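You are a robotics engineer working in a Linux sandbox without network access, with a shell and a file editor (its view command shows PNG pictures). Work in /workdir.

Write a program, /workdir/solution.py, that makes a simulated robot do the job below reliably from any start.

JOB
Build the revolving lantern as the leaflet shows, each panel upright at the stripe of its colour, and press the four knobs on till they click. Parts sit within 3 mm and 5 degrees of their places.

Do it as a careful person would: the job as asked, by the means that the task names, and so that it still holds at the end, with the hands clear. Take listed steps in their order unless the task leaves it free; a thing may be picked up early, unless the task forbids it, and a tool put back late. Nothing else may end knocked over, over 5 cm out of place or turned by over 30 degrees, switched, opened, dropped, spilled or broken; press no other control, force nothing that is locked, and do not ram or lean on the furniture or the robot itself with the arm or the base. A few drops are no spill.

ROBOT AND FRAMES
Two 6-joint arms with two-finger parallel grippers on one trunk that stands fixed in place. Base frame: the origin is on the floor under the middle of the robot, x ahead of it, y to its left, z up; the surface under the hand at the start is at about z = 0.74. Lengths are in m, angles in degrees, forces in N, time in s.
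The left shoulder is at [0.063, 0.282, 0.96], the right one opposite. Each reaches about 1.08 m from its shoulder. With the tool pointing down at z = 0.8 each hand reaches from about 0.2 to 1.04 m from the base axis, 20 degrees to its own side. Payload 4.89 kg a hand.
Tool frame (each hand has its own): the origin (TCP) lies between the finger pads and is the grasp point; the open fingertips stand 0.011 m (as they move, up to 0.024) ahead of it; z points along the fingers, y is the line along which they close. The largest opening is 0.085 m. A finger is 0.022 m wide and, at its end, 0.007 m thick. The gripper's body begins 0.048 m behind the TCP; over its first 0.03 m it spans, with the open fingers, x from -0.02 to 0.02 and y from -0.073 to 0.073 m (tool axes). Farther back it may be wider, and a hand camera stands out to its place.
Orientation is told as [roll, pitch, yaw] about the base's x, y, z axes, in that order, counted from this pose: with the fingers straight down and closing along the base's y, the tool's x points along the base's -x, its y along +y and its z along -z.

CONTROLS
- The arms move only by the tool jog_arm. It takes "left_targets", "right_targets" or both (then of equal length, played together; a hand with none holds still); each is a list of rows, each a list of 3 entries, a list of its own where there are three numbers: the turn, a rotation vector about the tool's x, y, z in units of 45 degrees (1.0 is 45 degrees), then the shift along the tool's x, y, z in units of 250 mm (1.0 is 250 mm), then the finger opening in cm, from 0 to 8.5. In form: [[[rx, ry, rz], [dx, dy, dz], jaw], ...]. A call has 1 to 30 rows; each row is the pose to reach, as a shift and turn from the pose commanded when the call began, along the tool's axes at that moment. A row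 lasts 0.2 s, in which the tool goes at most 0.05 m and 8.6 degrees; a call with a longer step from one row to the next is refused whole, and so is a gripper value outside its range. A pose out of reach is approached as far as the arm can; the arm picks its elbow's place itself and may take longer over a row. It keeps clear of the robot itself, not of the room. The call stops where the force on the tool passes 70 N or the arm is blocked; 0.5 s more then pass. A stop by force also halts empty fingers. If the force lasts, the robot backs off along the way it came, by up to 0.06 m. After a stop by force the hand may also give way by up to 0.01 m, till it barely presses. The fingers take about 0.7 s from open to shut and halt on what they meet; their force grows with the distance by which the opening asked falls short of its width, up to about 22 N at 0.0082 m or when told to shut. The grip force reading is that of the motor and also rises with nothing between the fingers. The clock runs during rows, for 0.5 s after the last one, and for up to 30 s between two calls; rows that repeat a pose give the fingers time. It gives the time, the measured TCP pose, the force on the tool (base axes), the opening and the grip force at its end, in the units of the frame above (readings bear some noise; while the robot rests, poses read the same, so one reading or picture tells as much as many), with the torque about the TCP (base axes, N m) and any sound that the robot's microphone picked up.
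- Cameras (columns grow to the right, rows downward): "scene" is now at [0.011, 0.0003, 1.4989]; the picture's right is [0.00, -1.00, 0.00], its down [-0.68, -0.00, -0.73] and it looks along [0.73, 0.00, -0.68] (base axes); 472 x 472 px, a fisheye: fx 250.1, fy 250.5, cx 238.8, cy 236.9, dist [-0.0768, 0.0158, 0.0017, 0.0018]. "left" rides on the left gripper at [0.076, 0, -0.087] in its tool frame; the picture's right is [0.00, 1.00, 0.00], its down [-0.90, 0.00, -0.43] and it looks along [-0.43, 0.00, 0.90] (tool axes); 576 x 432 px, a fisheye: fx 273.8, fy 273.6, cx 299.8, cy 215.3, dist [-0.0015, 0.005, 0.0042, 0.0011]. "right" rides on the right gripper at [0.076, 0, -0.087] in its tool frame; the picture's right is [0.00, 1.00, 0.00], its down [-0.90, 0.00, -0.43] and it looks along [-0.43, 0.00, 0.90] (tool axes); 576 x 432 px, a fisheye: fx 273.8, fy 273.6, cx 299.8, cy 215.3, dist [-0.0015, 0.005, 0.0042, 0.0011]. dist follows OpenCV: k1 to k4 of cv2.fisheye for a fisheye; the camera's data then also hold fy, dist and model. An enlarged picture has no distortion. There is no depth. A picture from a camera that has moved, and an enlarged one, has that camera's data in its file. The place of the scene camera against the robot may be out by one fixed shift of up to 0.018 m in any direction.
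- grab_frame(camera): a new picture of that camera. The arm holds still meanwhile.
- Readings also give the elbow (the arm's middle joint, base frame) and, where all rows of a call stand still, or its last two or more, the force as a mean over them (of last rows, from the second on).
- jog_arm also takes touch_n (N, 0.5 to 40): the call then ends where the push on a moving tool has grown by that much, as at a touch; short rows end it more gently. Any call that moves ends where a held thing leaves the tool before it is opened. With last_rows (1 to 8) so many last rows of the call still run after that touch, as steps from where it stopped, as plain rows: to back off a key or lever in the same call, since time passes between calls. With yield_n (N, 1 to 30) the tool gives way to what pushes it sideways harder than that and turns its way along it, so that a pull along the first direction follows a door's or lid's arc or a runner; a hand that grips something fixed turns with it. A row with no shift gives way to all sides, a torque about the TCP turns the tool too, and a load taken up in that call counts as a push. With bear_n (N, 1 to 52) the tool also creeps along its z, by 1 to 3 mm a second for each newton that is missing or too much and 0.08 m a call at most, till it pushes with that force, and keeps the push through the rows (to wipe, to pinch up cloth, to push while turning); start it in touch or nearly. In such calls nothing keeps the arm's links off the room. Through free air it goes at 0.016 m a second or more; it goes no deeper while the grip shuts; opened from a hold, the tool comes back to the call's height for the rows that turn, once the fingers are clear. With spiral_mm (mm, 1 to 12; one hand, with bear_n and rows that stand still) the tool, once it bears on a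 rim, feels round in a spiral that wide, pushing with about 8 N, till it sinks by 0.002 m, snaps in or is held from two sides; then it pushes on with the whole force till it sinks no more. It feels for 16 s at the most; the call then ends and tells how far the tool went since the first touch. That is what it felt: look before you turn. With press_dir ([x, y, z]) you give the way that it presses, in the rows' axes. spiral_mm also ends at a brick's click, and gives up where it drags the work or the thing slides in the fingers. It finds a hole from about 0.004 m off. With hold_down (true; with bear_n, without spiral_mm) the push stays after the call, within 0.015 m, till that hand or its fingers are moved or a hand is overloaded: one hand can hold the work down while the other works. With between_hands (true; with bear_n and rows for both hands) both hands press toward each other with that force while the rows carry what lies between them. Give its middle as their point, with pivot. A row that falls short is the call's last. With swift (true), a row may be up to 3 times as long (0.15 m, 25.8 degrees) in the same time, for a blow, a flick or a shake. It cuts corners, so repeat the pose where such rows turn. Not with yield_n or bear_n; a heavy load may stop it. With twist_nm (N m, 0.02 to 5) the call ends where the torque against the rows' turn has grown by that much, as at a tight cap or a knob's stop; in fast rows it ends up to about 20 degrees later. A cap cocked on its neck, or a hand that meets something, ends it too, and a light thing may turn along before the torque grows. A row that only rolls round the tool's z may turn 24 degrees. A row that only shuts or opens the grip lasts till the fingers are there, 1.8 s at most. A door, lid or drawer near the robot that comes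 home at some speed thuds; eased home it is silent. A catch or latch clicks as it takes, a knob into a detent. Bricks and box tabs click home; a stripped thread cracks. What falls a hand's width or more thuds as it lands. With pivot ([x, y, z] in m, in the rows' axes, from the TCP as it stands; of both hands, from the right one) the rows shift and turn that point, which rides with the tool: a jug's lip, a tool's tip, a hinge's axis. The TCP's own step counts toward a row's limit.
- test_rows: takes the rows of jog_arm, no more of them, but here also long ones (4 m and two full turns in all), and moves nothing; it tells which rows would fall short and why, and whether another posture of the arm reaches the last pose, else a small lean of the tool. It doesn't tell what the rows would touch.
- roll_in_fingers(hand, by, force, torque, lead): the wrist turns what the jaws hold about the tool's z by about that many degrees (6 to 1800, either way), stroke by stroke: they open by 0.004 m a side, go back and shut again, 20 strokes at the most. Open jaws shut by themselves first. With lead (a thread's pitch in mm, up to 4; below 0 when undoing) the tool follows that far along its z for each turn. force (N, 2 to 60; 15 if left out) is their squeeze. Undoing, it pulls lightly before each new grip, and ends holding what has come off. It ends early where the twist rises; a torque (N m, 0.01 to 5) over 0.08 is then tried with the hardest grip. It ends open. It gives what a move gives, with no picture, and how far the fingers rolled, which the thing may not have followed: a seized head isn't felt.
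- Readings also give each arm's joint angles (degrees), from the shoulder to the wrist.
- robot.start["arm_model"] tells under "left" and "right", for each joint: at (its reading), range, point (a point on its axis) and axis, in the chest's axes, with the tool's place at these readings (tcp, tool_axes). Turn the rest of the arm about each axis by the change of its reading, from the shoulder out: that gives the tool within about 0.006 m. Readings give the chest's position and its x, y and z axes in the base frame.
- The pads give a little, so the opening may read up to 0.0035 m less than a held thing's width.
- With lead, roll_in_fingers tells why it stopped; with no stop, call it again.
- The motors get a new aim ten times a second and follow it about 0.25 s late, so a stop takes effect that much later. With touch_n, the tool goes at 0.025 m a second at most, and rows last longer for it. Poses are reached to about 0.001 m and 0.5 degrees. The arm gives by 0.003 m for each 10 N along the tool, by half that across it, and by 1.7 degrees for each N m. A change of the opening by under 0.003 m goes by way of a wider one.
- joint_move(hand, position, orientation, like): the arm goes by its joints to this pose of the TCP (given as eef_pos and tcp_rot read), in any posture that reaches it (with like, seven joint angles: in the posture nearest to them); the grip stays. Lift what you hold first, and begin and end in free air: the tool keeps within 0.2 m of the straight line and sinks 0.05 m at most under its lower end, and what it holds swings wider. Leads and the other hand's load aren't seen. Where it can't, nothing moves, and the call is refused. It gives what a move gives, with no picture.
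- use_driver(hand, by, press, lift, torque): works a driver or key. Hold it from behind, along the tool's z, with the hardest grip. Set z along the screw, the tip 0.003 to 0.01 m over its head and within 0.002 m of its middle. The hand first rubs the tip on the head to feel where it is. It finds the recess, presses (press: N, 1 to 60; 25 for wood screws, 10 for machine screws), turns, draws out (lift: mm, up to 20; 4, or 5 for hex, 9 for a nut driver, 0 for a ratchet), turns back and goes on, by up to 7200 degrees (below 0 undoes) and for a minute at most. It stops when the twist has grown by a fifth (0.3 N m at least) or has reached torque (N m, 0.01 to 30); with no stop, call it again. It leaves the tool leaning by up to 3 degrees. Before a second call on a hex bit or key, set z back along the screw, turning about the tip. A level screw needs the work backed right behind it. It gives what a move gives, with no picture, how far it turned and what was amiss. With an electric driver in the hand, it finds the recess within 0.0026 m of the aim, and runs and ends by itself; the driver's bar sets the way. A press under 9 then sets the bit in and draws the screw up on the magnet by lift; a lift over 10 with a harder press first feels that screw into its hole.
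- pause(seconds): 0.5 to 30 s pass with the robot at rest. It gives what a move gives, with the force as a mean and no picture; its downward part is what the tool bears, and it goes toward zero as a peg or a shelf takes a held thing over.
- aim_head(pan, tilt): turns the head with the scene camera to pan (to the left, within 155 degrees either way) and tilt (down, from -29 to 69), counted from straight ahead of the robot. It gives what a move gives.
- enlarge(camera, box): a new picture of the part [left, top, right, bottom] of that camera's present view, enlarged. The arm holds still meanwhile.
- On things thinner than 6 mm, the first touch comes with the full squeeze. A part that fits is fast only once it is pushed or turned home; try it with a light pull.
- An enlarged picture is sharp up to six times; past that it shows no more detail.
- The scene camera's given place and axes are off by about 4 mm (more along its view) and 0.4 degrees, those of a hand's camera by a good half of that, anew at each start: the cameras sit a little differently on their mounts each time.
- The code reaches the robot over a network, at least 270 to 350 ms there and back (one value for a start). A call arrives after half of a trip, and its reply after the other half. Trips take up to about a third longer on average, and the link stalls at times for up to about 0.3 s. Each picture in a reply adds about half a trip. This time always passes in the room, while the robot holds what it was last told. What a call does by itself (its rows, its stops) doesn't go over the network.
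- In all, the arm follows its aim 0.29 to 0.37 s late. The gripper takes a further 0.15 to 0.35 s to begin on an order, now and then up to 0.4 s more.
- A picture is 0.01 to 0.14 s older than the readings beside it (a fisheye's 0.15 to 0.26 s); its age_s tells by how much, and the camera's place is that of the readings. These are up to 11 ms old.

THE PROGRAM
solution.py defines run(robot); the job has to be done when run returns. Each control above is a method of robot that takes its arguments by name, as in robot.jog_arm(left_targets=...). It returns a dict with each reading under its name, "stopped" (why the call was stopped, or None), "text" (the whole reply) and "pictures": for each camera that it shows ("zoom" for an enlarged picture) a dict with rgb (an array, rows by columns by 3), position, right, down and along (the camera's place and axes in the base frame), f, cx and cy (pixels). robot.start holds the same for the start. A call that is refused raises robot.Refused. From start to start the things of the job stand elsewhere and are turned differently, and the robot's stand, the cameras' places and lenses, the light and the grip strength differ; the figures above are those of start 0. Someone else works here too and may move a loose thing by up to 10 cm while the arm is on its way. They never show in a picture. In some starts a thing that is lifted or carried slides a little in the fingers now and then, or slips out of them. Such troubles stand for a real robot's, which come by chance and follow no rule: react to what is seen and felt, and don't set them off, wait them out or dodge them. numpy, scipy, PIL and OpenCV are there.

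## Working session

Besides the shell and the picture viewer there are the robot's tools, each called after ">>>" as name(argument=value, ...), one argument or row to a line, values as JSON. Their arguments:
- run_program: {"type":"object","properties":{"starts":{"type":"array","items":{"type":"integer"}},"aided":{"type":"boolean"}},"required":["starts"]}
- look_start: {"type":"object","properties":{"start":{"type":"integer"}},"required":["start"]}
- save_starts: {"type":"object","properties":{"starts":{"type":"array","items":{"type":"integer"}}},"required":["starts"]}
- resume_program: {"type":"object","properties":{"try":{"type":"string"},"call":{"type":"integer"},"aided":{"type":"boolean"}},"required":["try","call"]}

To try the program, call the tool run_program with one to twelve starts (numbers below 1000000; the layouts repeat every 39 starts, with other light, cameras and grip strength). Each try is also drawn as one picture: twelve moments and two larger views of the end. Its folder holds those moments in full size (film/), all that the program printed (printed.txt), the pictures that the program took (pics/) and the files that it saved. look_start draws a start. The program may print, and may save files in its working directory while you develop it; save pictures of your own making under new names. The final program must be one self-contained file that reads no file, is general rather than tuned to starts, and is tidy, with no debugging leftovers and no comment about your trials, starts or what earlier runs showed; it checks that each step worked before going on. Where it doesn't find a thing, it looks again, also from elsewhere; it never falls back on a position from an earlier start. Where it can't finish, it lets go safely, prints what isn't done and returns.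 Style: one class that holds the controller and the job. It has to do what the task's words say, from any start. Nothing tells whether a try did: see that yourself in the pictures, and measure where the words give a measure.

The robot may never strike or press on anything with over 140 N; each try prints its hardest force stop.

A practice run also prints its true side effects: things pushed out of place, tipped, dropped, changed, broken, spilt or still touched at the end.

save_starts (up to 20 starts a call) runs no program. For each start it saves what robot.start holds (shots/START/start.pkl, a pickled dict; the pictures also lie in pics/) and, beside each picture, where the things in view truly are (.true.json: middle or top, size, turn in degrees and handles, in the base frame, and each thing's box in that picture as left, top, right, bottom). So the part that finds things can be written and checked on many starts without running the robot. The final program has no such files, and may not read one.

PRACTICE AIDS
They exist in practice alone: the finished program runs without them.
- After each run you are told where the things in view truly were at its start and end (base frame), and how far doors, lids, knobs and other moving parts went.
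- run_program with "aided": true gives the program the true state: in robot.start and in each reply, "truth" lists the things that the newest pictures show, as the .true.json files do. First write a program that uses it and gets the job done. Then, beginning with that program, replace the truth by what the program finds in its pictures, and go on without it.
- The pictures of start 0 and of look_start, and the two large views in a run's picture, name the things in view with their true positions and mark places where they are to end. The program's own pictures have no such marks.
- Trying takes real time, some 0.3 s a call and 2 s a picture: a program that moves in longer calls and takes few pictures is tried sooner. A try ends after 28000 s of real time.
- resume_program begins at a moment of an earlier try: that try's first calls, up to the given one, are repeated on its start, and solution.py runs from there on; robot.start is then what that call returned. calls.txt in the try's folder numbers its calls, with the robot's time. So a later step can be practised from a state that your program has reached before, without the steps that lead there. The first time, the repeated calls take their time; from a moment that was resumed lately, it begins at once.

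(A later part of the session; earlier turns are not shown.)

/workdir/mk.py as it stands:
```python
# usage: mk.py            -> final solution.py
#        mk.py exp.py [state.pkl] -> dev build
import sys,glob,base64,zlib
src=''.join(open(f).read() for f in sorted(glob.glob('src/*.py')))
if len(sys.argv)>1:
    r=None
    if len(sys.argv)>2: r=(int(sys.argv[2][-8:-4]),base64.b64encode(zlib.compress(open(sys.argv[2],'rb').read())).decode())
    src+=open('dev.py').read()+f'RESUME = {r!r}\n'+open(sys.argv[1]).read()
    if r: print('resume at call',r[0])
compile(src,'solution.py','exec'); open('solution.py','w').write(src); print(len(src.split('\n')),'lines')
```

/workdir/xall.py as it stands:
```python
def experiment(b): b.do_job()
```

```bash
cd /workdir && for r in 042_start1 042_start9 042_start15; do echo "## $r"; grep -E "^== [S]|PRINT|^ plan|heard" runs/$r/log.txt | sed -e 's/array//g; s/^   j\([0-9]*\) .*heard.: /  j\1 /; s/PRINT //; s/\[ */[/g; s/  */ /g; s/, (\[[^]]*\]), -\?[0-9]*, np.float64(0.0)) [0-9.]*s$//; s/plan \[[^]]*\] (/plan /' | grep -v "^lay" | cut -c1-70 | tr '\n' ';' | sed 's/; *\(DROPP\)/\n\1/g'; echo; done
```

```text
## 042_start1
EXP k; plan 'knob 0', 'left', ([20., 0., 0.])
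DROPPING knob 0;== STANDUP knob 0 call 101 t286.6; plan 'knob 0', 'left', ([180., 50., 0.]);STANDS knob 0 [663.82, 401.23, 739.52, 0.0, 0.0, 0.0]; plan 'knob 1', 'left', ([0., 0., 0.])
DROPPING knob 1;== STANDUP knob 1 call 194 t554.5; plan 'knob 1', 'left', ([-90., -75., 90.]); plan 'knob 1', 'left', ([0., 80., -180.]); plan 'knob 1', 'left', ([180., 50., 0.]);STANDS knob 1 [763.84, 381.92, 739.52, 0.0, 0.0, 0.0]; plan 'knob 2', 'left', ([20., 0., 0.])
DROPPING knob 2;== STANDUP knob 2 call 393 t1089.2; plan 'knob 2', 'left', ([180., 50., 0.]);STANDS knob 2 [744.23, 520.4, 739.52, 0.0, 0.0, 0.0]; plan 'knob 3', 'left', ([-20., 0., 0.])
DROPPING knob 3;== STANDUP knob 3 call 485 t1365.3; plan 'knob 3', 'left', ([180., 50., 0.]);Setback: knob 3 slipped out of the fingers.;== STANDUP knob 3 call 538 t1528.2; plan 'knob 3', 'left', ([180., 50., 0.]);STANDS knob 3 [824.85, 341.22, 739.52, 0.0, 0.0, 0.0]; plan 'candle', 'right', ([-20., 0., 0.])
DROPPING candle;== STANDUP candle call 636 t1809.7;STANDS candle [777.38, -463.92, 739.52, 0.0, 0.0, 0.0]; plan 'knob 0', 'left', ([20., 0., 0.])
DROPPING knob 0; j664 'thud, thud'} ; NOTE ['heard: thud, thud'];== STANDUP knob 0 call 690 t1973.9;Setback: knob 0 is not where it was.;== STANDUP knob 0 call 720 t2072.3;Setback: knob 0 is not where it was.;== STANDUP knob 0 call 745 t2166.9;Setback: knob 0 is not where it was.;== STANDUP knob 0 call 776 t2256.8;Setback: knob 0 is not where it was.;== STANDUP knob 0 call 805 t2353.2;Setback: knob 0 is not where it was.;the step 'put in order' failed again and again;STANDS knob 0 [0.0, 0.0, 0.0, 0.0, 0.0, 0.0];
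## 042_start9
EXP k; plan 'knob 0', 'left', ([20., 0., 0.])
DROPPING knob 0;== STANDUP knob 0 call 101 t289.7; plan 'knob 0', 'left', ([0., 80., -180.]); plan 'knob 0', 'left', ([180., 50., 0.]);Setback: the fingers missed knob 0.;== STANDUP knob 0 call 190 t538.3; plan 'knob 0', 'left', ([0., 80., -180.]); plan 'knob 0', 'left', ([0., 80., -180.]); plan 'knob 0', 'left', ([180., 50., 0.]);STANDS knob 0 [803.84, 501.08, 739.42, 0.0, 0.0, 0.0]; plan 'knob 1', 'left', ([0., 0., 0.])
DROPPING knob 1;== STANDUP knob 1 call 361 t1024.4; plan 'knob 1', 'left', ([-90., -75., 90.]); plan 'knob 1', 'left', ([180., 50., 0.]);STANDS knob 1 [784.92, 340.28, 739.42, 0.0, 0.0, 0.0]; plan 'knob 2', 'left', ([40., 0., 0.])
DROPPING knob 2;== STANDUP knob 2 call 497 t1427.9; plan 'knob 2', 'left', ([0., 90., -180.]); plan 'knob 2', 'left', ([180., 50., 0.]);STANDS knob 2 [645.52, 280.74, 739.42, 0.0, 0.0, 0.0]; plan 'knob 3', 'left', ([0., 0., 0.])
DROPPING knob 3; j617 'thud, thud'} ; NOTE ['heard: thud, thud'];== STANDUP knob 3 call 643 t1819.6;Setback: knob 3 is not where it was.;== STANDUP knob 3 call 673 t1919.6;Setback: knob 3 is not where it was.;== STANDUP knob 3 call 698 t2008.2;Setback: knob 3 is not where it was.;== STANDUP knob 3 call 729 t2098.9;Setback: knob 3 is not where it was.;== STANDUP knob 3 call 758 t2205.5;Setback: knob 3 is not where it was.;the step 'put in order' failed again and again;STANDS knob 3 [0.0, 0.0, 0.0, 0.0, 0.0, 0.0]; plan 'candle', 'right', ([-20., 0., 0.])
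DROPPING candle;== STANDUP candle call 801 t2338.4;STANDS candle [786.03, -559.87, 739.42, 0.0, 0.0, 0.0]; plan 'knob 0', 'left', ([20., 0., 0.])
DROPPING knob 0;== STANDUP knob 0 call 849 t2491.3; plan 'knob 0', 'left', ([0., 80., -180.]); plan 'knob 0', 'left', ([180., 50., 0.]);STANDS knob 0 [825.87, 500.88, 739.42, 0.0, 0.0, 0.0];
## 042_start15
EXP k; plan 'knob 0', 'left', ([-20., 0., 0.])
DROPPING knob 0;== STANDUP knob 0 call 100 t294.5;STANDS knob 0 [669.74, 50.56, 740.71, 0.0, 0.0, 0.0]; plan 'knob 1', 'left', ([20., 0., 0.])
DROPPING knob 1;== STANDUP knob 1 call 149 t447.9; plan 'knob 1', 'left', ([180., 50., 0.]);STANDS knob 1 [721.44, 407.37, 740.71, 0.0, 0.0, 0.0]; plan 'knob 2', 'left', ([0., 0., 0.])
DROPPING knob 2;== STANDUP knob 2 call 236 t707.4; plan 'knob 2', 'left', ([180., 50., 0.]);STANDS knob 2 [664.81, 228.76, 740.71, 0.0, 0.0, 0.0]; plan 'knob 3', 'left', ([0., 0., 0.])
DROPPING knob 3;== STANDUP knob 3 call 326 t971.7; plan 'knob 3', 'left', ([0., 80., -180.]); plan 'knob 3', 'left', ([180., 50., 0.]);STANDS knob 3 [804.73, 328.11, 740.71, 0.0, 0.0, 0.0]; plan 'candle', 'right', ([-20., 0., 0.])
DROPPING candle;== STANDUP candle call 456 t1354.7;STANDS candle [627.67, -416.53, 740.71, 0.0, 0.0, 0.0]; plan 'knob 0', 'left', ([-20., 0., 0.])
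DROPPING knob 0;== STANDUP knob 0 call 505 t1517.1; plan 'knob 0', 'right', ([0., 72., -180.]); plan 'knob 0', 'left', ([180., 50., 0.]);STANDS knob 0 [646.28, 28.88, 740.71, 0.0, 0.0, 0.0];
```

```bash
cd /workdir && n=$(grep -n "lay the fingers missed frame" runs/042_start12/log.txt | cut -d: -f1); sed -n "$((n-22)),$((n+22))p" runs/042_start12/log.txt | cut -c1-190; grep -h CALIB runs/036_*/log.txt runs/034_*/log.txt runs/042_*/log.txt 2>/dev/null | awk '{print $NF}' | tr '\n' ' '
```

```text
   j412 t1079.1 l n1  p[0.692, 0.0655, 0.9688] r[-0.1, 0.0, -89.3] F[0.2, -0.3, -0.6] T[-0.02, 0.01, -0.02] g0.085  
  fit floor @414 m0.97 d[-0.01, 0.09, 0.0, 0.0, 0.0, 0.03] at[0.7572 0.0808 0.739 ] 1.0s
  fit floor @414 m1.00 d[-0.17, -0.12, -0.0, 0.0, 0.0, -0.0] at[0.757  0.0807 0.739 ] 0.3s
  fit floor @415 m0.94 d[0.34, 0.16, -0.0, 0.0, 0.0, -0.0] at[0.7575 0.081  0.739 ] 0.3s
  fit panel 2 @414 m1.00 d[0.02, 0.0, 0.0, -0.46, 0.18, 0.68] at[0.6923 0.08   0.7689] 0.5s
 VERIFY panel 2 True [-0.09, 0.18, 0.0, -0.45, 0.25, 0.82]
 plan ['frame'] ('frame', 'right', array([0., 0., 0.]), array([ 0.    , -0.065 ,  0.0257]), 0, np.float64(0.0)) 1.1s
  route left 1 legs 0.2s
   j416 t1089.2 l n16  p[0.5428, 0.2744, 1.0704] r[0.0, -34.7, -42.1] F[-1.4, -1.3, -0.2] T[-0.02, 0.01, -0.03] g0.085  
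  route right 2 legs 0.2s
   j417 t1094.1 r n18  p[0.8934, -0.1971, 0.9673] r[-0.1, -0.3, -4.4] F[-0.2, -0.5, 0.3] T[-0.03, -0.02, -0.01] g0.085  
   j418 t1096.7 r n8  p[0.8938, -0.1968, 0.8399] r[-0.1, 0.0, -4.4] F[-0.3, 0.3, 0.8] T[0.0, -0.01, 0.0] g0.085  
  fit frame @420 m1.00 d[-0.36, -0.1, 0.0, 0.0, 0.0, 0.07] at[ 0.8987 -0.1324  0.739 ] 0.5s
   j421 t1100.9 r n1  p[0.8939, -0.1968, 0.84] r[-0.1, 0.0, -4.4] F[-0.8, 0.5, 0.0] T[-0.01, 0.0, -0.01] g0.0487  
   j422 t1102.4 r n3  p[0.8939, -0.1968, 0.8248] r[-0.1, 0.0, -4.4] F[-0.1, 0.5, 0.2] T[0.01, 0.01, 0.02] g0.0487  
   j423 t1106.5 r n15 {'touch_n': 5} p[0.8932, -0.197, 0.77] r[0.0, -0.1, -4.4] F[-1.3, -0.3, 3.3] T[0.04, 0.06, -0.02] g0.0487  
   j424 t1108.0 r n4 {'touch_n': 3} p[0.8932, -0.197, 0.77] r[-0.1, 0.0, -4.4] F[-0.2, -1.2, 1.4] T[0.03, 0.05, -0.02] g0.0487  STOP stopped in row 4 (right hand): the force on the tool chan
   j425 t1109.6 r n3  p[0.8933, -0.1971, 0.7712] r[-0.1, -0.1, -4.4] F[-0.4, 0.4, 0.7] T[-0.02, 0.0, 0.0] g0.0487  
   j426 t1111.5 r n1  p[0.8935, -0.1968, 0.7728] r[-0.1, -0.1, -4.4] F[-1.2, 0.6, 2.9] T[-0.01, 0.01, -0.02] g0.0  
   j427 t1113.9 r n1  p[0.8935, -0.1968, 0.7711] r[-0.1, -0.1, -4.4] F[1.1, 0.2, -0.3] T[0.03, -0.02, 0.02] g0.0482  
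   j428 t1116.6 r n9 {'touch_n': 8} p[0.8936, -0.1967, 0.8063] r[0.0, -0.1, -4.4] F[-0.1, 0.2, 0.0] T[-0.04, -0.02, -0.01] g0.0482  
   j429 t1118.6 r n4  p[0.8934, -0.1967, 0.8464] r[0.0, -0.1, -4.4] F[0.6, 0.3, 1.3] T[0.04, 0.0, -0.01] g0.0482  
PRINT lay the fingers missed frame
  route right 2 legs 0.3s
   j430 t1121.4 r n8  p[0.8934, -0.1966, 0.9777] r[-0.1, 0.0, -4.4] F[-0.6, 0.6, 0.4] T[-0.01, -0.03, -0.02] g0.0482  
   j431 t1127.0 r n23  p[0.4996, -0.4992, 1.1188] r[0.3, 0.0, -0.2] F[-0.3, 0.7, 0.4] T[0.01, -0.02, -0.01] g0.0482  
  route left 1 legs 0.2s
   j432 t1131.0 l n14  p[0.7619, 0.4586, 1.1401] r[0.2, -7.8, -0.2] F[1.1, -0.7, -0.1] T[-0.02, -0.02, -0.01] g0.085  
  route left 1 legs 0.2s
   j435 t1137.5 l n16  p[0.7408, 0.1193, 1.1391] r[0.2, -7.8, -0.2] F[0.7, 1.2, 0.7] T[-0.04, 0.0, -0.02] g0.085  
  route left 1 legs 0.2s
   j438 t1145.0 l n20  p[0.5017, 0.4991, 1.1206] r[0.2, 0.3, -0.3] F[0.1, -0.4, 0.1] T[0.0, -0.02, 0.01] g0.085  
  route right 1 legs 0.2s
   j439 t1148.8 r n13  p[0.7598, -0.4606, 1.1385] r[0.2, -7.8, -0.3] F[-0.3, 0.2, -0.4] T[0.0, 0.03, 0.0] g0.0482  
   j440 t1150.7 r n1  p[0.7597, -0.4606, 1.1385] r[0.2, -7.8, -0.3] F[-0.4, -0.1, 0.0] T[0.02, -0.02, -0.01] g0.0853  
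  route right 1 legs 0.2s
   j443 t1157.2 r n16  p[0.7396, -0.1202, 1.139] r[0.2, -7.9, -0.3] F[-0.5, -0.4, 0.3] T[0.0, 0.02, -0.02] g0.0853  
  fit floor @434 m0.98 d[-0.24, -1.06, -0.0, 0.0, 0.0, -0.18] at[0.7569 0.0797 0.739 ] 1.4s
  fit post block @434 m0.98 d[-0.44, -0.42, 0.0, 0.0, 0.0, 0.03] at[ 0.725  -0.1984  0.739 ] 0.8s
  fit rack @434 m0.91 d[-0.52, -0.33, 0.0, 0.0, 0.0, -0.03] at[0.7679 0.2713 0.739 ] 0.8s
  fit drum @434 m0.83 d[-0.07, -0.08, 0.0, 0.0, 0.0, 0.0] at[0.9507 0.4732 0.739 ] 1.0s
  fit candle @434 m0.79 d[0.0, 0.26, 0.0, 0.0, 0.0, 0.0] at[ 0.8235 -0.3388  0.739 ] 1.0s
  fit knob 0 @434 m1.00 d[0.03, -0.12, 0.0, 0.0, 0.0, 0.0] at[0.6299 0.4458 0.739 ] 1.0s
  fit knob 1 @434 m1.00 d[0.04, -0.1, 0.0, 0.0, 0.0, 0.0] at[0.7755 0.4752 0.739 ] 0.9s
  fit knob 2 @434 m1.00 d[-0.02, 0.18, 0.0, 0.0, 0.0, 0.0] at[0.6723 0.4937 0.739 ] 0.8s
12 12 12 11 12 12 12 12 12 12 12 12 12 12 11 12 
```

```bash
cd /workdir && n=$(grep -n "lay the fingers missed frame" runs/042_start12/log.txt | cut -d: -f1); sed -n "$((n+22)),$((n+80))p" runs/042_start12/log.txt | grep -E "frame|SURVEY|j4[56]" | cut -c1-190 | head -24
```

```text
  fit frame @434 m0.97 d[0.72, 1.3, 0.0, 0.0, 0.0, -1.41] at[ 0.9488 -0.2038  0.739 ] 1.1s
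  fit frame @434 m0.26 d[-0.36, -5.03, 0.0, 0.0, 0.0, 6.97] at[ 0.9098 -0.3295  0.739 ] 1.0s
  fit frame @434 m0.35 d[2.42, 6.71, 0.0, 0.0, 0.0, 4.02] at[ 1.0728 -0.2327  0.739 ] 1.1s
 SURVEY missing []
== MOUNT frame call 445 t1158.5
 plan ['frame'] ('frame', 'right', array([90.,  0.,  0.]), array([-0.065 ,  0.    ,  0.0257]), 0, np.float64(0.0)) 0.9s
  fit frame @450 m0.99 d[-0.51, -0.03, 0.0, 0.0, 0.0, 0.01] at[ 0.9483 -0.2037  0.739 ] 0.4s
   j451 t1191.3 r n1  p[0.8846, -0.1958, 0.8394] r[0.0, 0.1, 82.4] F[1.1, 0.1, 0.1] T[0.0, 0.01, 0.01] g0.0481  
   j452 t1192.8 r n3  p[0.8845, -0.1958, 0.8243] r[0.0, 0.1, 82.3] F[-0.1, -0.1, -0.1] T[0.0, 0.02, 0.01] g0.0481  
   j453 t1196.8 r n15 {'touch_n': 5} p[0.8837, -0.1952, 0.7676] r[0.0, 0.1, 82.4] F[-0.4, 0.1, 0.1] T[0.0, -0.02, 0.01] g0.0481  
   j454 t1198.4 r n3 {'touch_n': 3} p[0.8842, -0.1956, 0.7643] r[0.0, 0.1, 82.3] F[-1.0, 0.4, 0.7] T[0.04, -0.05, -0.01] g0.0481  
   j455 t1200.5 r n1  p[0.8841, -0.1956, 0.7644] r[0.0, 0.1, 82.4] F[0.0, -0.5, 0.0] T[0.08, -0.12, 0.01] g0.028  
   j456 t1205.2 r n18 {'touch_n': 15} p[0.884, -0.1964, 0.8358] r[0.1, 0.1, 82.4] F[0.5, -0.1, -1.3] T[-0.02, 0.05, -0.01] g0.028  
   j457 t1208.2 r n9  p[0.8844, -0.1964, 0.986] r[0.1, 0.1, 82.4] F[-0.5, -0.3, -1.7] T[0.04, 0.1, 0.01] g0.028  
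   j458 t1212.3 r n16  p[0.6918, 0.0791, 0.9886] r[0.3, 0.0, 90.3] F[-0.7, 0.4, -0.8] T[0.02, 0.05, 0.01] g0.028  
  fit frame @460 m0.91 d[-0.35, -0.39, 0.02, -0.03, -0.16, -0.11] at[0.7569 0.0799 0.9623] 0.7s
   j462 t1222.9 r n9 {'touch_n': 3} p[0.6918, 0.0789, 0.9522] r[-0.1, -0.1, 90.3] F[-0.3, -0.1, -1.5] T[0.01, 0.04, -0.02] g0.028  
  fit frame @464 m0.93 d[-0.03, -0.08, 0.13, -0.09, 0.1, 0.15] at[0.7574 0.0797 0.9265] 0.8s
   j466 t1232.3 r n3  p[0.6916, 0.079, 0.9487] r[-0.1, -0.1, 90.3] F[0.6, -0.2, -0.4] T[0.01, 0.08, -0.01] g0.028  
   j467 t1234.8 r n8 {'touch_n': 2.5} p[0.6917, 0.079, 0.9404] r[-0.1, -0.1, 90.3] F[-0.3, -0.4, -0.1] T[-0.01, 0.05, -0.01] g0.028  
   j468 t1236.6 r n4 {'touch_n': 3} p[0.6913, 0.08, 0.929] r[-0.1, -0.1, 90.3] F[-0.1, -0.1, -1.2] T[0.02, 0.08, 0.03] g0.028  
   j469 t1238.7 r n9 {'touch_n': 3} p[0.6921, 0.0794, 0.9263] r[-0.1, 0.0, 90.3] F[-0.8, 0.5, 0.9] T[-0.09, 0.07, -0.02] g0.028  STOP stopped in row 7 (right hand): the force on the tool cha
  fit frame @475 m0.95 d[-0.02, 0.22, 0.16, -0.04, 0.06, 0.36] at[0.7574 0.0802 0.9006] 0.6s
 VERIFY frame True [0.33, -0.16, 0.61, 0.02, 0.08, 0.15]
```

```bash
cd /workdir && mkdir -p bak/s3 && cp src/*.py bak/s3/ && python mk.py xall.py && cat sm.py | head -30
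```

```text
1989 lines
# compact per-mount summary of a run
import sys,re
for run in sys.argv[1:]:
    print('####',run); out=''
    for l in open(f'runs/{run}/log.txt'):
        if l.startswith('=='):
            print(out); w=l.split(); out=' '.join(w[2:-3])[:12]+'@'+w[-2]+':'; mode=w[1]
        elif l.startswith(' plan'):
            m=re.search(r"\('([^']*)', '(\w)\w*', array\(\[(.*?)\]\).*float64\((.*?)\)",l); out+=f" {m[2]}{[int(float(x)) for x in m[3].split(',')][1]} c{m[4]}"
        elif l.startswith('PRINT'): out+=' !!'+l[6:].strip().replace('Setback: ','')
        elif l.startswith(' SURVEY'):
            out+=' SV'+l[16:].strip(); 
        elif l.startswith(' VERIFY'):
            v=eval(l[l.index('['):]); out+=f" V{'' if 'True' in l else 'X'}({v[0]:.1f},{v[1]:.1f},{v[2]:.1f})"
        elif l.startswith('   j'):
            if 'STOP' in l:
                tn=re.search(r"touch_n': (?:np.float64.)?([\d.]+)",l); out+=f" T{tn[1] if tn else '?STOP'}"
            if 'heard' in l: out+=' <'+re.search(r"'heard': '(.*?)'",l)[1]+'>'
        elif l.startswith('  fit') and out and '!!' not in out.split('SV')[-1]:
            m=re.match(r"  fit (.*) @\d+ m([\d.]+) d(\[.*?\])",l); d=eval(m[3])
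            if float(m[2])<.62 or max(map(abs,d[:3]))>3 or max(map(abs,d[3:]))>3.5: out+=f" [{m[1]} m{m[2]} {','.join(f'{x:.0f}' for x in d)}]"
    print(out)
```

>>> run_program(
  starts=[59,60,61,62,63,64,65,66,67,48],
)

```text
start 59: the program ran to its end; ended at 1471 s after 594 calls; force stops 0; side effects: none; picture: runs/043_start59/film.png
truly, at the start (base frame, m): stub candle middle [0.652, -0.05, 0.759], turned -43.0 degrees; picture drum middle [1.015, 0.445, 0.784], turned -57.0 degrees; grooved post middle [0.759, -0.15, 0.836], turned -86.0 degrees; grooved post middle [0.762, -0.201, 0.836], turned -86.0 degrees; grooved post middle [0.765, -0.253, 0.836], turned -86.0 degrees; grooved post middle [0.769, -0.305, 0.836], turned -86.0 degrees; red blossom panel middle [0.876, 0.258, 0.813], turned -87.0 degrees; yellow butterfly panel middle [0.792, 0.253, 0.813], turned -87.0 degrees; green lotus panel middle [0.918, 0.26, 0.813], turned -87.0 degrees; blue moon panel middle [0.834, 0.255, 0.813], turned -87.0 degrees; top frame middle [0.938, -0.232, 0.744], turned -21.0 degrees; corner knob middle [0.735, 0.344, 0.752], turned -15.0 degrees; corner knob middle [0.664, 0.291, 0.752], turned -170.0 degrees; corner knob middle [0.836, 0.416, 0.752], turned -60.0 degrees; corner knob middle [0.734, 0.291, 0.752], turned -94.0 degrees; panel block middle [0.859, 0.257, 0.753], turned -87.0 degrees
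truly, at the end (base frame, m): stub candle middle [0.824, 0.007, 0.769], turned -123.0 degrees; picture drum middle [0.823, 0.03, 0.846], turned -96.0 degrees; grooved post middle [0.887, 0.097, 0.835], turned -179.0 degrees; grooved post middle [0.757, 0.094, 0.835], turned -90.0 degrees; grooved post middle [0.76, -0.036, 0.835], turned 0.0 degrees; grooved post middle [0.89, -0.034, 0.835], turned 91.0 degrees; red blossom panel middle [0.758, 0.029, 0.835], turned -89.0 degrees; yellow butterfly panel middle [0.825, -0.035, 0.835], turned 1.0 degrees; green lotus panel middle [0.888, 0.031, 0.835], turned -89.0 degrees; blue moon panel middle [0.821, 0.095, 0.835], turned 1.0 degrees; top frame middle [0.823, 0.031, 0.907], turned 1.0 degrees; corner knob middle [0.76, -0.036, 0.923], turned -35.0 degrees; corner knob middle [0.887, 0.097, 0.923], turned 173.0 degrees; corner knob middle [0.757, 0.094, 0.923], turned -80.0 degrees; corner knob middle [0.89, -0.034, 0.923], turned -113.0 degrees
The lantern is built.

start 60: the program ran to its end; ended at 1550 s after 621 calls; force stops 0; side effects: none; picture: runs/043_start60/film.png
truly, at the start (base frame, m): stub candle middle [0.753, -0.449, 0.759], turned -162.0 degrees; picture drum middle [1.056, 0.314, 0.784], turned 7.0 degrees; grooved post middle [0.683, -0.129, 0.836], turned -98.0 degrees; grooved post middle [0.676, -0.18, 0.836], turned -98.0 degrees; grooved post middle [0.669, -0.232, 0.836], turned -98.0 degrees; grooved post middle [0.663, -0.283, 0.836], turned -98.0 degrees; red blossom panel middle [0.889, 0.192, 0.813], turned -92.0 degrees; yellow butterfly panel middle [0.805, 0.195, 0.813], turned -92.0 degrees; green lotus panel middle [0.931, 0.19, 0.813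], turned -92.0 degrees; blue moon panel middle [0.847, 0.193, 0.813], turned -92.0 degrees; top frame middle [0.871, -0.238, 0.744], turned -142.0 degrees; corner knob middle [0.646, 0.266, 0.752], turned 133.0 degrees; corner knob middle [0.655, 0.411, 0.752], turned 60.0 degrees; corner knob middle [0.726, 0.207, 0.752], turned -84.0 degrees; corner knob middle [0.745, 0.452, 0.752], turned -156.0 degrees; post block middle [0.673, -0.206, 0.755], turned -98.0 degrees
truly, at the end (base frame, m): picture drum middle [0.816, -0.02, 0.846], turned -32.0 degrees; grooved post middle [0.881, 0.045, 0.835], turned -180.0 degrees; grooved post middle [0.882, -0.085, 0.835], turned 91.0 degrees; grooved post middle [0.751, 0.044, 0.835], turned -90.0 degrees; grooved post middle [0.752, -0.086, 0.835], turned 0.0 degrees; red blossom panel middle [0.751, -0.021, 0.835], turned -89.0 degrees; yellow butterfly panel middle [0.817, -0.086, 0.835], turned 0.0 degrees; green lotus panel middle [0.881, -0.02, 0.835], turned -90.0 degrees; blue moon panel middle [0.816, 0.044, 0.835], turned 0.0 degrees; top frame middle [0.816, -0.02, 0.906], turned -180.0 degrees; corner knob middle [0.881, 0.045, 0.923], turned 114.0 degrees; corner knob middle [0.751, 0.044, 0.923], turned 20.0 degrees; corner knob middle [0.882, -0.085, 0.923], turned -103.0 degrees; corner knob middle [0.752, -0.086, 0.923], turned 166.0 degrees
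The lantern is built.

start 61: the program ran to its end; ended at 1660 s after 656 calls; force stops 0; side effects: none; picture: runs/043_start61/film.png
truly, at the start (base frame, m): stub candle middle [0.79, -0.337, 0.759], turned 168.0 degrees; picture drum middle [0.974, 0.184, 0.784], turned 113.0 degrees; grooved post middle [0.709, -0.18, 0.836], turned -107.0 degrees; grooved post middle [0.694, -0.229, 0.836], turned -107.0 degrees; grooved post middle [0.678, -0.279, 0.836], turned -107.0 degrees; grooved post middle [0.662, -0.329, 0.836], turned -107.0 degrees; red blossom panel middle [0.741, 0.203, 0.813], turned -99.0 degrees; yellow butterfly panel middle [0.658, 0.217, 0.813], turned -99.0 degrees; green lotus panel middle [0.783, 0.197, 0.813], turned -99.0 degrees; blue moon panel middle [0.7, 0.21, 0.813], turned -99.0 degrees; top frame middle [0.996, -0.33, 0.744], turned 90.0 degrees; corner knob middle [0.852, 0.242, 0.752], turned -76.0 degrees; corner knob middle [0.663, 0.359, 0.752], turned -35.0 degrees; corner knob middle [0.784, 0.353, 0.752], turned -67.0 degrees; corner knob middle [0.719, 0.372, 0.752], turned 14.0 degrees; post block middle [0.686, -0.254, 0.755], turned -107.0 degrees
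truly, at the end (base frame, m): stub candle middle [0.822, -0.042, 0.769], turned 109.0 degrees; picture drum middle [0.822, -0.019, 0.846], turned 73.0 degrees; grooved post middle [0.887, 0.047, 0.835], turned -179.0 degrees; grooved post middle [0.888, -0.084, 0.835], turned 91.0 degrees; grooved post middle [0.757, 0.045, 0.835], turned -88.0 degrees; grooved post middle [0.758, -0.085, 0.835], turned 1.0 degrees; red blossom panel middle [0.758, -0.02, 0.835], turned 91.0 degrees; yellow butterfly panel middle [0.823, -0.084, 0.835], turned 180.0 degrees; green lotus panel middle [0.887, -0.017, 0.835], turned 91.0 degrees; blue moon panel middle [0.821, 0.046, 0.835], turned -179.0 degrees; top frame middle [0.824, -0.018, 0.906], turned -179.0 degrees; corner knob middle [0.888, -0.084, 0.923], turned -114.0 degrees; corner knob middle [0.758, -0.085, 0.923], turned -54.0 degrees; corner knob middle [0.887, 0.047, 0.923], turned -88.0 degrees; corner knob middle [0.757, 0.045, 0.923], turned -2.0 degrees
Setback: panel 0 slipped out of the fingers.
The lantern is built.

start 62: the program ran to its end; ended at 1679 s after 662 calls; force stops 0; side effects: none; picture: runs/043_start62/film.png
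truly, at the start (base frame, m): stub candle middle [0.922, -0.08, 0.759], turned -46.0 degrees; picture drum middle [0.982, 0.309, 0.784], turned 164.0 degrees; grooved post middle [0.759, -0.074, 0.836], turned -76.0 degrees; grooved post middle [0.772, -0.124, 0.836], turned -76.0 degrees; grooved post middle [0.784, -0.175, 0.836], turned -76.0 degrees; grooved post middle [0.797, -0.225, 0.836], turned -76.0 degrees; red blossom panel middle [0.843, 0.264, 0.813], turned -91.0 degrees; yellow butterfly panel middle [0.759, 0.266, 0.813], turned -91.0 degrees; green lotus panel middle [0.885, 0.264, 0.813], turned -91.0 degrees; blue moon panel middle [0.801, 0.265, 0.813], turned -91.0 degrees; top frame middle [0.964, -0.338, 0.744], turned 9.0 degrees; corner knob middle [0.632, 0.271, 0.752], turned -138.0 degrees; corner knob middle [0.704, 0.434, 0.752], turned -95.0 degrees; corner knob middle [0.771, 0.447, 0.752], turned 97.0 degrees; corner knob middle [0.856, 0.472, 0.752], turned 79.0 degrees; panel block middle [0.826, 0.265, 0.753], turned -91.0 degrees
truly, at the end (base frame, m): stub candle middle [0.821, 0.06, 0.769], turned 15.0 degrees; picture drum middle [0.821, 0.082, 0.846], turned 147.0 degrees; grooved post middle [0.884, 0.15, 0.835], turned -178.0 degrees; grooved post middle [0.754, 0.145, 0.835], turned -88.0 degrees; grooved post middle [0.759, 0.014, 0.835], turned 2.0 degrees; grooved post middle [0.888, 0.019, 0.835], turned 92.0 degrees; red blossom panel middle [0.756, 0.08, 0.835], turned -88.0 degrees; yellow butterfly panel middle [0.823, 0.017, 0.835], turned 1.0 degrees; green lotus panel middle [0.885, 0.086, 0.835], turned -88.0 degrees; blue moon panel middle [0.819, 0.147, 0.835], turned 3.0 degrees; top frame middle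 [0.822, 0.083, 0.906], turned 2.0 degrees; corner knob middle [0.888, 0.019, 0.923], turned -156.0 degrees; corner knob middle [0.759, 0.014, 0.923], turned -132.0 degrees; corner knob middle [0.754, 0.145, 0.923], turned 58.0 degrees; corner knob middle [0.884, 0.15, 0.923], turned 63.0 degrees
Setback: the fingers missed frame.
The lantern is built.

start 63: the program ran to its end; ended at 1488 s after 598 calls; force stops 0; side effects: none; picture: runs/043_start63/film.png
truly, at the start (base frame, m): stub candle middle [0.935, -0.42, 0.759], turned -114.0 degrees; picture drum middle [0.929, 0.373, 0.784], turned 92.0 degrees; grooved post middle [0.695, -0.236, 0.836], turned -68.0 degrees; grooved post middle [0.715, -0.284, 0.836], turned -68.0 degrees; grooved post middle [0.734, -0.333, 0.836], turned -68.0 degrees; grooved post middle [0.754, -0.381, 0.836], turned -68.0 degrees; red blossom panel middle [0.869, 0.179, 0.813], turned -96.0 degrees; yellow butterfly panel middle [0.786, 0.188, 0.813], turned -96.0 degrees; green lotus panel middle [0.911, 0.175, 0.813], turned -96.0 degrees; blue moon panel middle [0.828, 0.184, 0.813], turned -96.0 degrees; top frame middle [1.007, -0.284, 0.744], turned 12.0 degrees; corner knob middle [0.708, 0.353, 0.752], turned -89.0 degrees; corner knob middle [0.65, 0.324, 0.752], turned 118.0 degrees; corner knob middle [0.694, 0.3, 0.752], turned -127.0 degrees; corner knob middle [0.742, 0.451, 0.752], turned -9.0 degrees; panel block middle [0.852, 0.181, 0.753], turned -96.0 degrees
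truly, at the end (base frame, m): stub candle middle [0.82, -0.045, 0.769], turned -75.0 degrees; picture drum middle [0.821, -0.022, 0.846], turned 71.0 degrees; grooved post middle [0.888, 0.043, 0.835], turned 179.0 degrees; grooved post middle [0.757, 0.044, 0.835], turned -91.0 degrees; grooved post middle [0.755, -0.085, 0.835], turned -1.0 degrees; grooved post middle [0.885, -0.088, 0.835], turned 89.0 degrees; red blossom panel middle [0.755, -0.021, 0.835], turned -91.0 degrees; yellow butterfly panel middle [0.819, -0.087, 0.835], turned -1.0 degrees; green lotus panel middle [0.886, -0.024, 0.835], turned -91.0 degrees; blue moon panel middle [0.822, 0.043, 0.835], turned 0.0 degrees; top frame middle [0.822, -0.021, 0.906], turned 89.0 degrees; corner knob middle [0.755, -0.085, 0.923], turned -110.0 degrees; corner knob middle [0.888, 0.043, 0.923], turned 96.0 degrees; corner knob middle [0.885, -0.088, 0.923], turned -168.0 degrees; corner knob middle [0.757, 0.044, 0.923], turned -49.0 degrees
The lantern is built.

start 64: the program ran to its end; ended at 1700 s after 666 calls; force stops 0; side effects: none; picture: runs/043_start64/film.png
truly, at the start (base frame, m): stub candle middle [0.793, -0.452, 0.759], turned -13.0 degrees; picture drum middle [0.853, 0.405, 0.784], turned -15.0 degrees; grooved post middle [0.764, -0.188, 0.836], turned -99.0 degrees; grooved post middle [0.756, -0.239, 0.836], turned -99.0 degrees; grooved post middle [0.748, -0.29, 0.836], turned -99.0 degrees; grooved post middle [0.739, -0.342, 0.836], turned -99.0 degrees; red blossom panel middle [0.94, 0.195, 0.813], turned -91.0 degrees; yellow butterfly panel middle [0.856, 0.196, 0.813], turned -91.0 degrees; green lotus panel middle [0.982, 0.194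, 0.813], turned -91.0 degrees; blue moon panel middle [0.898, 0.196, 0.813], turned -91.0 degrees; top frame middle [1.03, -0.302, 0.744], turned 142.0 degrees; corner knob middle [0.682, 0.283, 0.752], turned -158.0 degrees; corner knob middle [0.696, 0.403, 0.752], turned 14.0 degrees; corner knob middle [0.77, 0.382, 0.752], turned 95.0 degrees; corner knob middle [0.728, 0.464, 0.752], turned -97.0 degrees; post block middle [0.752, -0.265, 0.755], turned -99.0 degrees
truly, at the end (base frame, m): stub candle middle [0.819, -0.044, 0.769], turned -55.0 degrees; picture drum middle [0.82, -0.021, 0.846], turned -36.0 degrees; grooved post middle [0.887, 0.043, 0.835], turned 178.0 degrees; grooved post middle [0.757, 0.046, 0.835], turned -92.0 degrees; grooved post middle [0.754, -0.084, 0.835], turned -3.0 degrees; grooved post middle [0.884, -0.088, 0.835], turned 88.0 degrees; red blossom panel middle [0.755, -0.019, 0.835], turned 88.0 degrees; yellow butterfly panel middle [0.818, -0.086, 0.835], turned -2.0 degrees; green lotus panel middle [0.885, -0.024, 0.835], turned -92.0 degrees; blue moon panel middle [0.821, 0.044, 0.835], turned -1.0 degrees; top frame middle [0.822, -0.021, 0.906], turned 88.0 degrees; corner knob middle [0.884, -0.088, 0.923], turned 159.0 degrees; corner knob middle [0.757, 0.046, 0.923], turned -28.0 degrees; corner knob middle [0.754, -0.084, 0.923], turned 75.0 degrees; corner knob middle [0.887, 0.043, 0.923], turned -137.0 degrees
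Setback: the fingers missed frame.
The lantern is built.

start 65: the program ran to its end; ended at 1521 s after 599 calls; force stops 0; side effects: none; picture: runs/043_start65/film.png
truly, at the start (base frame, m): stub candle middle [0.699, -0.43, 0.759], turned -170.0 degrees; picture drum middle [1.018, 0.293, 0.784], turned -79.0 degrees; grooved post middle [0.729, -0.2, 0.836], turned -61.0 degrees; grooved post middle [0.754, -0.245, 0.836], turned -61.0 degrees; grooved post middle [0.78, -0.291, 0.836], turned -61.0 degrees; grooved post middle [0.805, -0.336, 0.836], turned -61.0 degrees; red blossom panel middle [0.819, 0.164, 0.813], turned -89.0 degrees; yellow butterfly panel middle [0.735, 0.163, 0.813], turned -89.0 degrees; green lotus panel middle [0.861, 0.165, 0.813], turned -89.0 degrees; blue moon panel middle [0.777, 0.164, 0.813], turned -89.0 degrees; top frame middle [0.976, -0.24, 0.744], turned -39.0 degrees; corner knob middle [0.783, 0.356, 0.752], turned -134.0 degrees; corner knob middle [0.782, 0.305, 0.752], turned -89.0 degrees; corner knob middle [0.904, 0.299, 0.752], turned -123.0 degrees; corner knob middle [0.725, 0.415, 0.752], turned 135.0 degrees; post block middle [0.767, -0.268, 0.755], turned -61.0 degrees
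truly, at the end (base frame, m): stub candle middle [0.87, -0.044, 0.769], turned 151.0 degrees; picture drum middle [0.87, -0.021, 0.846], turned -119.0 degrees; grooved post middle [0.936, 0.044, 0.835], turned 180.0 degrees; grooved post middle [0.806, 0.044, 0.835], turned -90.0 degrees; grooved post middle [0.805, -0.085, 0.835], turned 0.0 degrees; grooved post middle [0.935, -0.087, 0.835], turned 90.0 degrees; red blossom panel middle [0.805, -0.021, 0.835], turned -90.0 degrees; yellow butterfly panel middle [0.869, -0.086, 0.835], turned -1.0 degrees; green lotus panel middle [0.935, -0.022, 0.835], turned -90.0 degrees; blue moon panel middle [0.87, 0.044, 0.835], turned 0.0 degrees; top frame middle [0.872, -0.02, 0.906], turned 0.0 degrees; corner knob middle [0.806, 0.044, 0.923], turned -154.0 degrees; corner knob middle [0.805, -0.085, 0.923], turned -130.0 degrees; corner knob middle [0.935, -0.087, 0.923], turned -159.0 degrees; corner knob middle [0.936, 0.044, 0.923], turned 93.0 degrees
The lantern is built.

start 66: the program ran to its end; ended at 1542 s after 613 calls; force stops 0; side effects: none; picture: runs/043_start66/film.png
truly, at the start (base frame, m): stub candle middle [0.852, -0.439, 0.759], turned -136.0 degrees; picture drum middle [1.093, 0.372, 0.784], turned -149.0 degrees; grooved post middle [0.705, -0.181, 0.836], turned -64.0 degrees; grooved post middle [0.728, -0.228, 0.836], turned -64.0 degrees; grooved post middle [0.751, -0.274, 0.836], turned -64.0 degrees; grooved post middle [0.774, -0.321, 0.836], turned -64.0 degrees; red blossom panel middle [0.892, 0.251, 0.813], turned -80.0 degrees; yellow butterfly panel middle [0.809, 0.237, 0.813], turned -80.0 degrees; green lotus panel middle [0.934, 0.258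, 0.813], turned -80.0 degrees; blue moon panel middle [0.851, 0.244, 0.813], turned -80.0 degrees; top frame middle [1.002, -0.353, 0.744], turned 112.0 degrees; corner knob middle [0.744, 0.21, 0.752], turned 79.0 degrees; corner knob middle [0.74, 0.463, 0.752], turned 7.0 degrees; corner knob middle [0.968, 0.367, 0.752], turned -61.0 degrees; corner knob middle [0.864, 0.446, 0.752], turned 100.0 degrees; panel block middle [0.875, 0.248, 0.753], turned -80.0 degrees
truly, at the end (base frame, m): stub candle middle [0.873, 0.009, 0.769], turned -176.0 degrees; picture drum middle [0.873, 0.032, 0.846], turned 173.0 degrees; grooved post middle [0.936, 0.099, 0.835], turned -178.0 degrees; grooved post middle [0.806, 0.095, 0.835], turned -88.0 degrees; grooved post middle [0.809, -0.035, 0.835], turned 1.0 degrees; grooved post middle [0.939, -0.032, 0.835], turned 92.0 degrees; red blossom panel middle [0.807, 0.03, 0.835], turned -88.0 degrees; yellow butterfly panel middle [0.874, -0.033, 0.835], turned 1.0 degrees; green lotus panel middle [0.937, 0.034, 0.835], turned -88.0 degrees; blue moon panel middle [0.87, 0.096, 0.835], turned 2.0 degrees; top frame middle [0.874, 0.033, 0.906], turned -178.0 degrees; corner knob middle [0.809, -0.035, 0.923], turned 60.0 degrees; corner knob middle [0.936, 0.099, 0.923], turned -33.0 degrees; corner knob middle [0.939, -0.032, 0.923], turned -80.0 degrees; corner knob middle [0.806, 0.095, 0.923], turned 61.0 degrees
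The lantern is built.

start 67: the program ran to its end; ended at 1729 s after 690 calls; force stops 0; side effects: none; picture: runs/043_start67/film.png
truly, at the start (base frame, m): stub candle middle [0.845, -0.497, 0.759], turned -163.0 degrees; picture drum middle [0.992, 0.321, 0.784], turned 90.0 degrees; grooved post middle [0.72, -0.195, 0.836], turned -105.0 degrees; grooved post middle [0.706, -0.246, 0.836], turned -105.0 degrees; grooved post middle [0.693, -0.296, 0.836], turned -105.0 degrees; grooved post middle [0.679, -0.346, 0.836], turned -105.0 degrees; red blossom panel middle [0.842, 0.202, 0.813], turned -78.0 degrees; yellow butterfly panel middle [0.76, 0.184, 0.813], turned -78.0 degrees; green lotus panel middle [0.883, 0.211, 0.813], turned -78.0 degrees; blue moon panel middle [0.801, 0.193, 0.813], turned -78.0 degrees; top frame middle [0.967, -0.403, 0.744], turned -99.0 degrees; corner knob middle [0.647, 0.186, 0.752], turned 40.0 degrees; corner knob middle [0.679, 0.386, 0.752], turned 64.0 degrees; corner knob middle [0.83, 0.361, 0.752], turned 75.0 degrees; corner knob middle [0.827, 0.465, 0.752], turned 18.0 degrees; post block middle [0.7, -0.271, 0.755], turned -105.0 degrees
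truly, at the end (base frame, m): stub candle middle [0.824, -0.042, 0.769], turned 158.0 degrees; picture drum middle [0.824, -0.018, 0.846], turned 72.0 degrees; grooved post middle [0.887, 0.049, 0.835], turned -178.0 degrees; grooved post middle [0.891, -0.081, 0.835], turned 92.0 degrees; grooved post middle [0.757, 0.045, 0.835], turned -88.0 degrees; grooved post middle [0.761, -0.085, 0.835], turned 2.0 degrees; red blossom panel middle [0.758, -0.02, 0.835], turned -88.0 degrees; yellow butterfly panel middle [0.825, -0.083, 0.835], turned 1.0 degrees; green lotus panel middle [0.888, -0.015, 0.835], turned -88.0 degrees; blue moon panel middle [0.821, 0.047, 0.835], turned 2.0 degrees; top frame middle [0.825, -0.018, 0.906], turned -89.0 degrees; corner knob middle [0.891, -0.081, 0.923], turned 23.0 degrees; corner knob middle [0.757, 0.045, 0.923], turned 49.0 degrees; corner knob middle [0.887, 0.049, 0.923], turned 56.0 degrees; corner knob middle [0.761, -0.085, 0.923], turned -40.0 degrees
Setback: frame slipped out of the fingers.
Setback: the fingers missed frame.
The lantern is built.

start 48: the program ran to its end; ended at 1187 s after 442 calls; force stops 0; side effects: none; picture: runs/043_start48/film.png
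truly, at the start (base frame, m): stub candle middle [0.763, -0.557, 0.759], turned -166.0 degrees; picture drum middle [0.714, 0.195, 0.784], turned -163.0 degrees; grooved post middle [0.71, -0.212, 0.836], turned -73.0 degrees; grooved post middle [0.725, -0.262, 0.836], turned -73.0 degrees; grooved post middle [0.74, -0.311, 0.836], turned -73.0 degrees; grooved post middle [0.755, -0.361, 0.836], turned -73.0 degrees; red blossom panel middle [0.96, 0.213, 0.813], turned -101.0 degrees; yellow butterfly panel middle [0.878, 0.229, 0.813], turned -101.0 degrees; green lotus panel middle [1.001, 0.205, 0.813], turned -101.0 degrees; blue moon panel middle [0.919, 0.221, 0.813], turned -101.0 degrees; top frame middle [0.922, -0.319, 0.744], turned 58.0 degrees; corner knob middle [0.658, 0.302, 0.752], turned -122.0 degrees; corner knob middle [0.671, 0.344, 0.752], turned -21.0 degrees; corner knob middle [0.762, 0.335, 0.752], turned 97.0 degrees; corner knob middle [0.844, 0.423, 0.752], turned 97.0 degrees; post block middle [0.733, -0.287, 0.755], turned -73.0 degrees
truly, at the end (base frame, m): stub candle middle [0.823, -0.04, 0.769], turned 156.0 degrees; picture drum middle [0.821, -0.018, 0.846], turned 180.0 degrees; grooved post middle [0.883, 0.051, 0.835], turned -177.0 degrees; grooved post middle [0.753, 0.044, 0.835], turned -87.0 degrees; grooved post middle [0.76, -0.086, 0.835], turned 2.0 degrees; grooved post middle [0.89, -0.079, 0.835], turned 93.0 degrees; red blossom panel middle [0.954, 0.215, 0.813], turned -100.0 degrees; yellow butterfly panel middle [0.871, 0.231, 0.813], turned -100.0 degrees; green lotus panel middle [0.995, 0.208, 0.813], turned -100.0 degrees; blue moon panel middle [0.817, 0.047, 0.835], turned -177.0 degrees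; top frame middle [0.922, -0.319, 0.744], turned 58.0 degrees; corner knob middle [0.658, 0.302, 0.752], turned -122.0 degrees; corner knob middle [0.671, 0.344, 0.752], turned -21.0 degrees; corner knob middle [0.762, 0.335, 0.752], turned 97.0 degrees; corner knob middle [0.844, 0.423, 0.752], turned 97.0 degrees
Setback: no hand can bring panel 3 to where it belongs.
Setback: no hand can bring panel 3 to where it belongs.
Setback: no hand can bring panel 3 to where it belongs.
Setback: no hand can bring panel 3 to where it belongs.
Setback: no hand can bring panel 3 to where it belongs.
Giving up: the step 'mount' failed again and again.
Not built in: green panel, yellow panel, red panel, frame, yellow-green knob, green-blue knob, red-yellow knob, blue-red knob.
```

```bash
cd /workdir; python sm.py 043_start48 | cut -c1-260; grep -E "SHIFT|fit rack|fit floor" runs/043_start48/log.txt | awk 'NR<14' | cut -c1-120; for r in 62 64 67; do echo "# $r"; grep -E "fit frame|PRINT" runs/043_start$r/log.txt | grep -v "m0.[0-5]" | sed 's/d\[.*\] at/ /' | cut -c1-70 | tr '\n' ';' | sed 's/  */ /g; s/fit frame//g' | cut -c1-640; echo; done
```

```text
#### 043_start48
 SV[]
rack@68: l0 c0.0 [rack m1.00 4,0,0,0,0,0]
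floor@85: l-30 c0.0
candle@102: r10 c0.0 T3 V(0.7,0.2,0.4)
drum@136: l0 c0.0 V(-0.9,0.3,0.0)
green-blue p@169: r-10 c0.0 V(-0.0,0.4,0.0)
yellow-green@199: r0 c0.0 T3 V(0.0,-0.3,0.0)
blue-red pos@230: r0 c0.0 T3 V(0.1,-0.2,0.1)
red-yellow p@260: r0 c0.0 T3 V(-0.3,0.2,0.0)
blue panel@291: l0 c0.0 [rack m0.94 -4,-0,-0,0,0,-0] [panel 1 m0.93 -0,-0,12,-0,-0,-0] T3 V(-0.2,0.8,0.0)
green panel@329: !!no hand can bring panel 3 to where it belongs. SV[]
green panel@349: !!no hand can bring panel 3 to where it belongs. SV[]
green panel@369: !!no hand can bring panel 3 to where it belongs. SV[]
green panel@383: !!no hand can bring panel 3 to where it belongs. SV[]
green panel@403: !!no hand can bring panel 3 to where it belongs. !!Giving up: the step 'mount' failed again and again.
floor@403: r-18 c0.0 [floor m0.94 -2,3,0,0,0,0]
rack@421: l-25 c0.0 !!Not built in: green panel, yellow panel, red panel, frame, yellow-green knob, green-blue knob, red-yellow knob, blue-red knob.
  fit floor @58 m0.92 d[-0.32, 0.1, 0.0, 0.0, 0.0, -0.14] at[ 0.8239 -0.0199  0.7408] 1.6s
  fit rack @58 m0.00 d[0.0, 0.0, 0.0, 0.0, 0.0, 0.0] at[0. 0. 0.] 0.0s
  fit rack @58 m0.94 d[9.32, 0.09, 0.0, 0.0, 0.0, -2.75] at[0.9422 0.2168 0.7408] 0.7s
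  fit rack @58 m0.70 d[9.38, -1.2, 0.0, 0.0, 0.0, -2.92] at[0.9355 0.2271 0.7408] 0.7s
  fit rack @58 m0.33 d[4.02, 10.63, 0.0, 0.0, 0.0, 2.35] at[0.8433 0.2289 0.7408] 0.6s
  fit rack @58 m0.23 d[-2.62, 3.28, 0.0, 0.0, 0.0, -0.32] at[0.8431 0.2208 0.7408] 0.6s
  fit rack @58 m0.19 d[1.35, -6.51, 0.0, 0.0, 0.0, -3.07] at[0.9064 0.1294 0.7408] 0.9s
  fit rack @58 m0.14 d[-3.06, 1.88, 0.0, 0.0, 0.0, -0.53] at[0.8981 0.134  0.7408] 0.6s
 SHIFT rack [-0.0688  0.0131 -0.    ] 3.3s
  fit rack @73 m0.98 d[1.14, -0.81, 0.0, 0.0, 0.0, 0.12] at[0.9432 0.2158 0.7408] 0.2s
  fit rack @85 m1.00 d[3.95, 0.27, 0.0, 0.0, 0.0, 0.2] at[0.8796 0.2282 0.7408] 0.2s
 SHIFT floor [-0.08  0.   -0.  ] 11.3s
  fit floor @90 m0.89 d[-0.1, -0.45, 0.0, 0.0, 0.0, 0.21] at[ 0.8238 -0.0203  0.7408] 0.4s
# 62
  @58 m0.96 [ 0.9641 -0.3382 0.7413] 0.8s;  @453 m1.00 [ 0.9633 -0.3374 0.7413] 0.4s;PRINT Setback: the fingers missed frame.;  @466 m0.95 [ 0.9069 -0.3487 0.7413] 1.2s;  @488 m1.00 [ 0.9066 -0.3487 0.7413] 0.2s;  @498 m0.93 [0.7547 0.0812 0.9652] 0.6s;  @502 m0.95 [0.7566 0.0819 0.9305] 0.6s;  @513 m0.98 [0.756 0.0822 0.9027] 0.6s;PRINT The lantern is built.;

# 64
  @58 m0.95 [ 1.029 -0.3017 0.7405] 1.1s;  @448 m1.00 [ 1.0294 -0.301 0.7405] 0.4s;PRINT Setback: the fingers missed frame.;  @461 m0.96 [ 0.9932 -0.3743 0.7405] 1.1s;  @483 m1.00 [ 0.9939 -0.3741 0.7405] 0.3s;  @493 m0.95 [ 0.7451 -0.0199 0.9642] 0.4s;  @497 m0.95 [ 0.7455 -0.0197 0.9284] 0.5s;  @508 m0.97 [ 0.7454 -0.0187 0.902 ] 0.4s;PRINT The lantern is built.;

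# 67
  @58 m0.96 [ 0.9673 -0.4024 0.7384] 0.8s;  @443 m1.00 [ 0.9668 -0.4032 0.7384] 0.4s;PRINT Setback: frame slipped out of the fingers.;  @458 m0.96 [ 0.9678 -0.402 0.7384] 1.0s;  @479 m1.00 [ 0.9677 -0.4026 0.7384] 0.4s;PRINT Setback: the fingers missed frame.;  @492 m0.95 [ 1.0548 -0.4005 0.7384] 1.0s;  @514 m0.99 [ 1.0554 -0.4015 0.7384] 0.3s;  @525 m0.95 [ 0.75 -0.0188 0.9621] 0.6s;  @529 m0.94 [ 0.7494 -0.0192 0.927 ] 0.7s;  @540 m0.96 [ 0.7493 -0.0193 0.8999] 0.5s;PRINT The lantern is built.;
```

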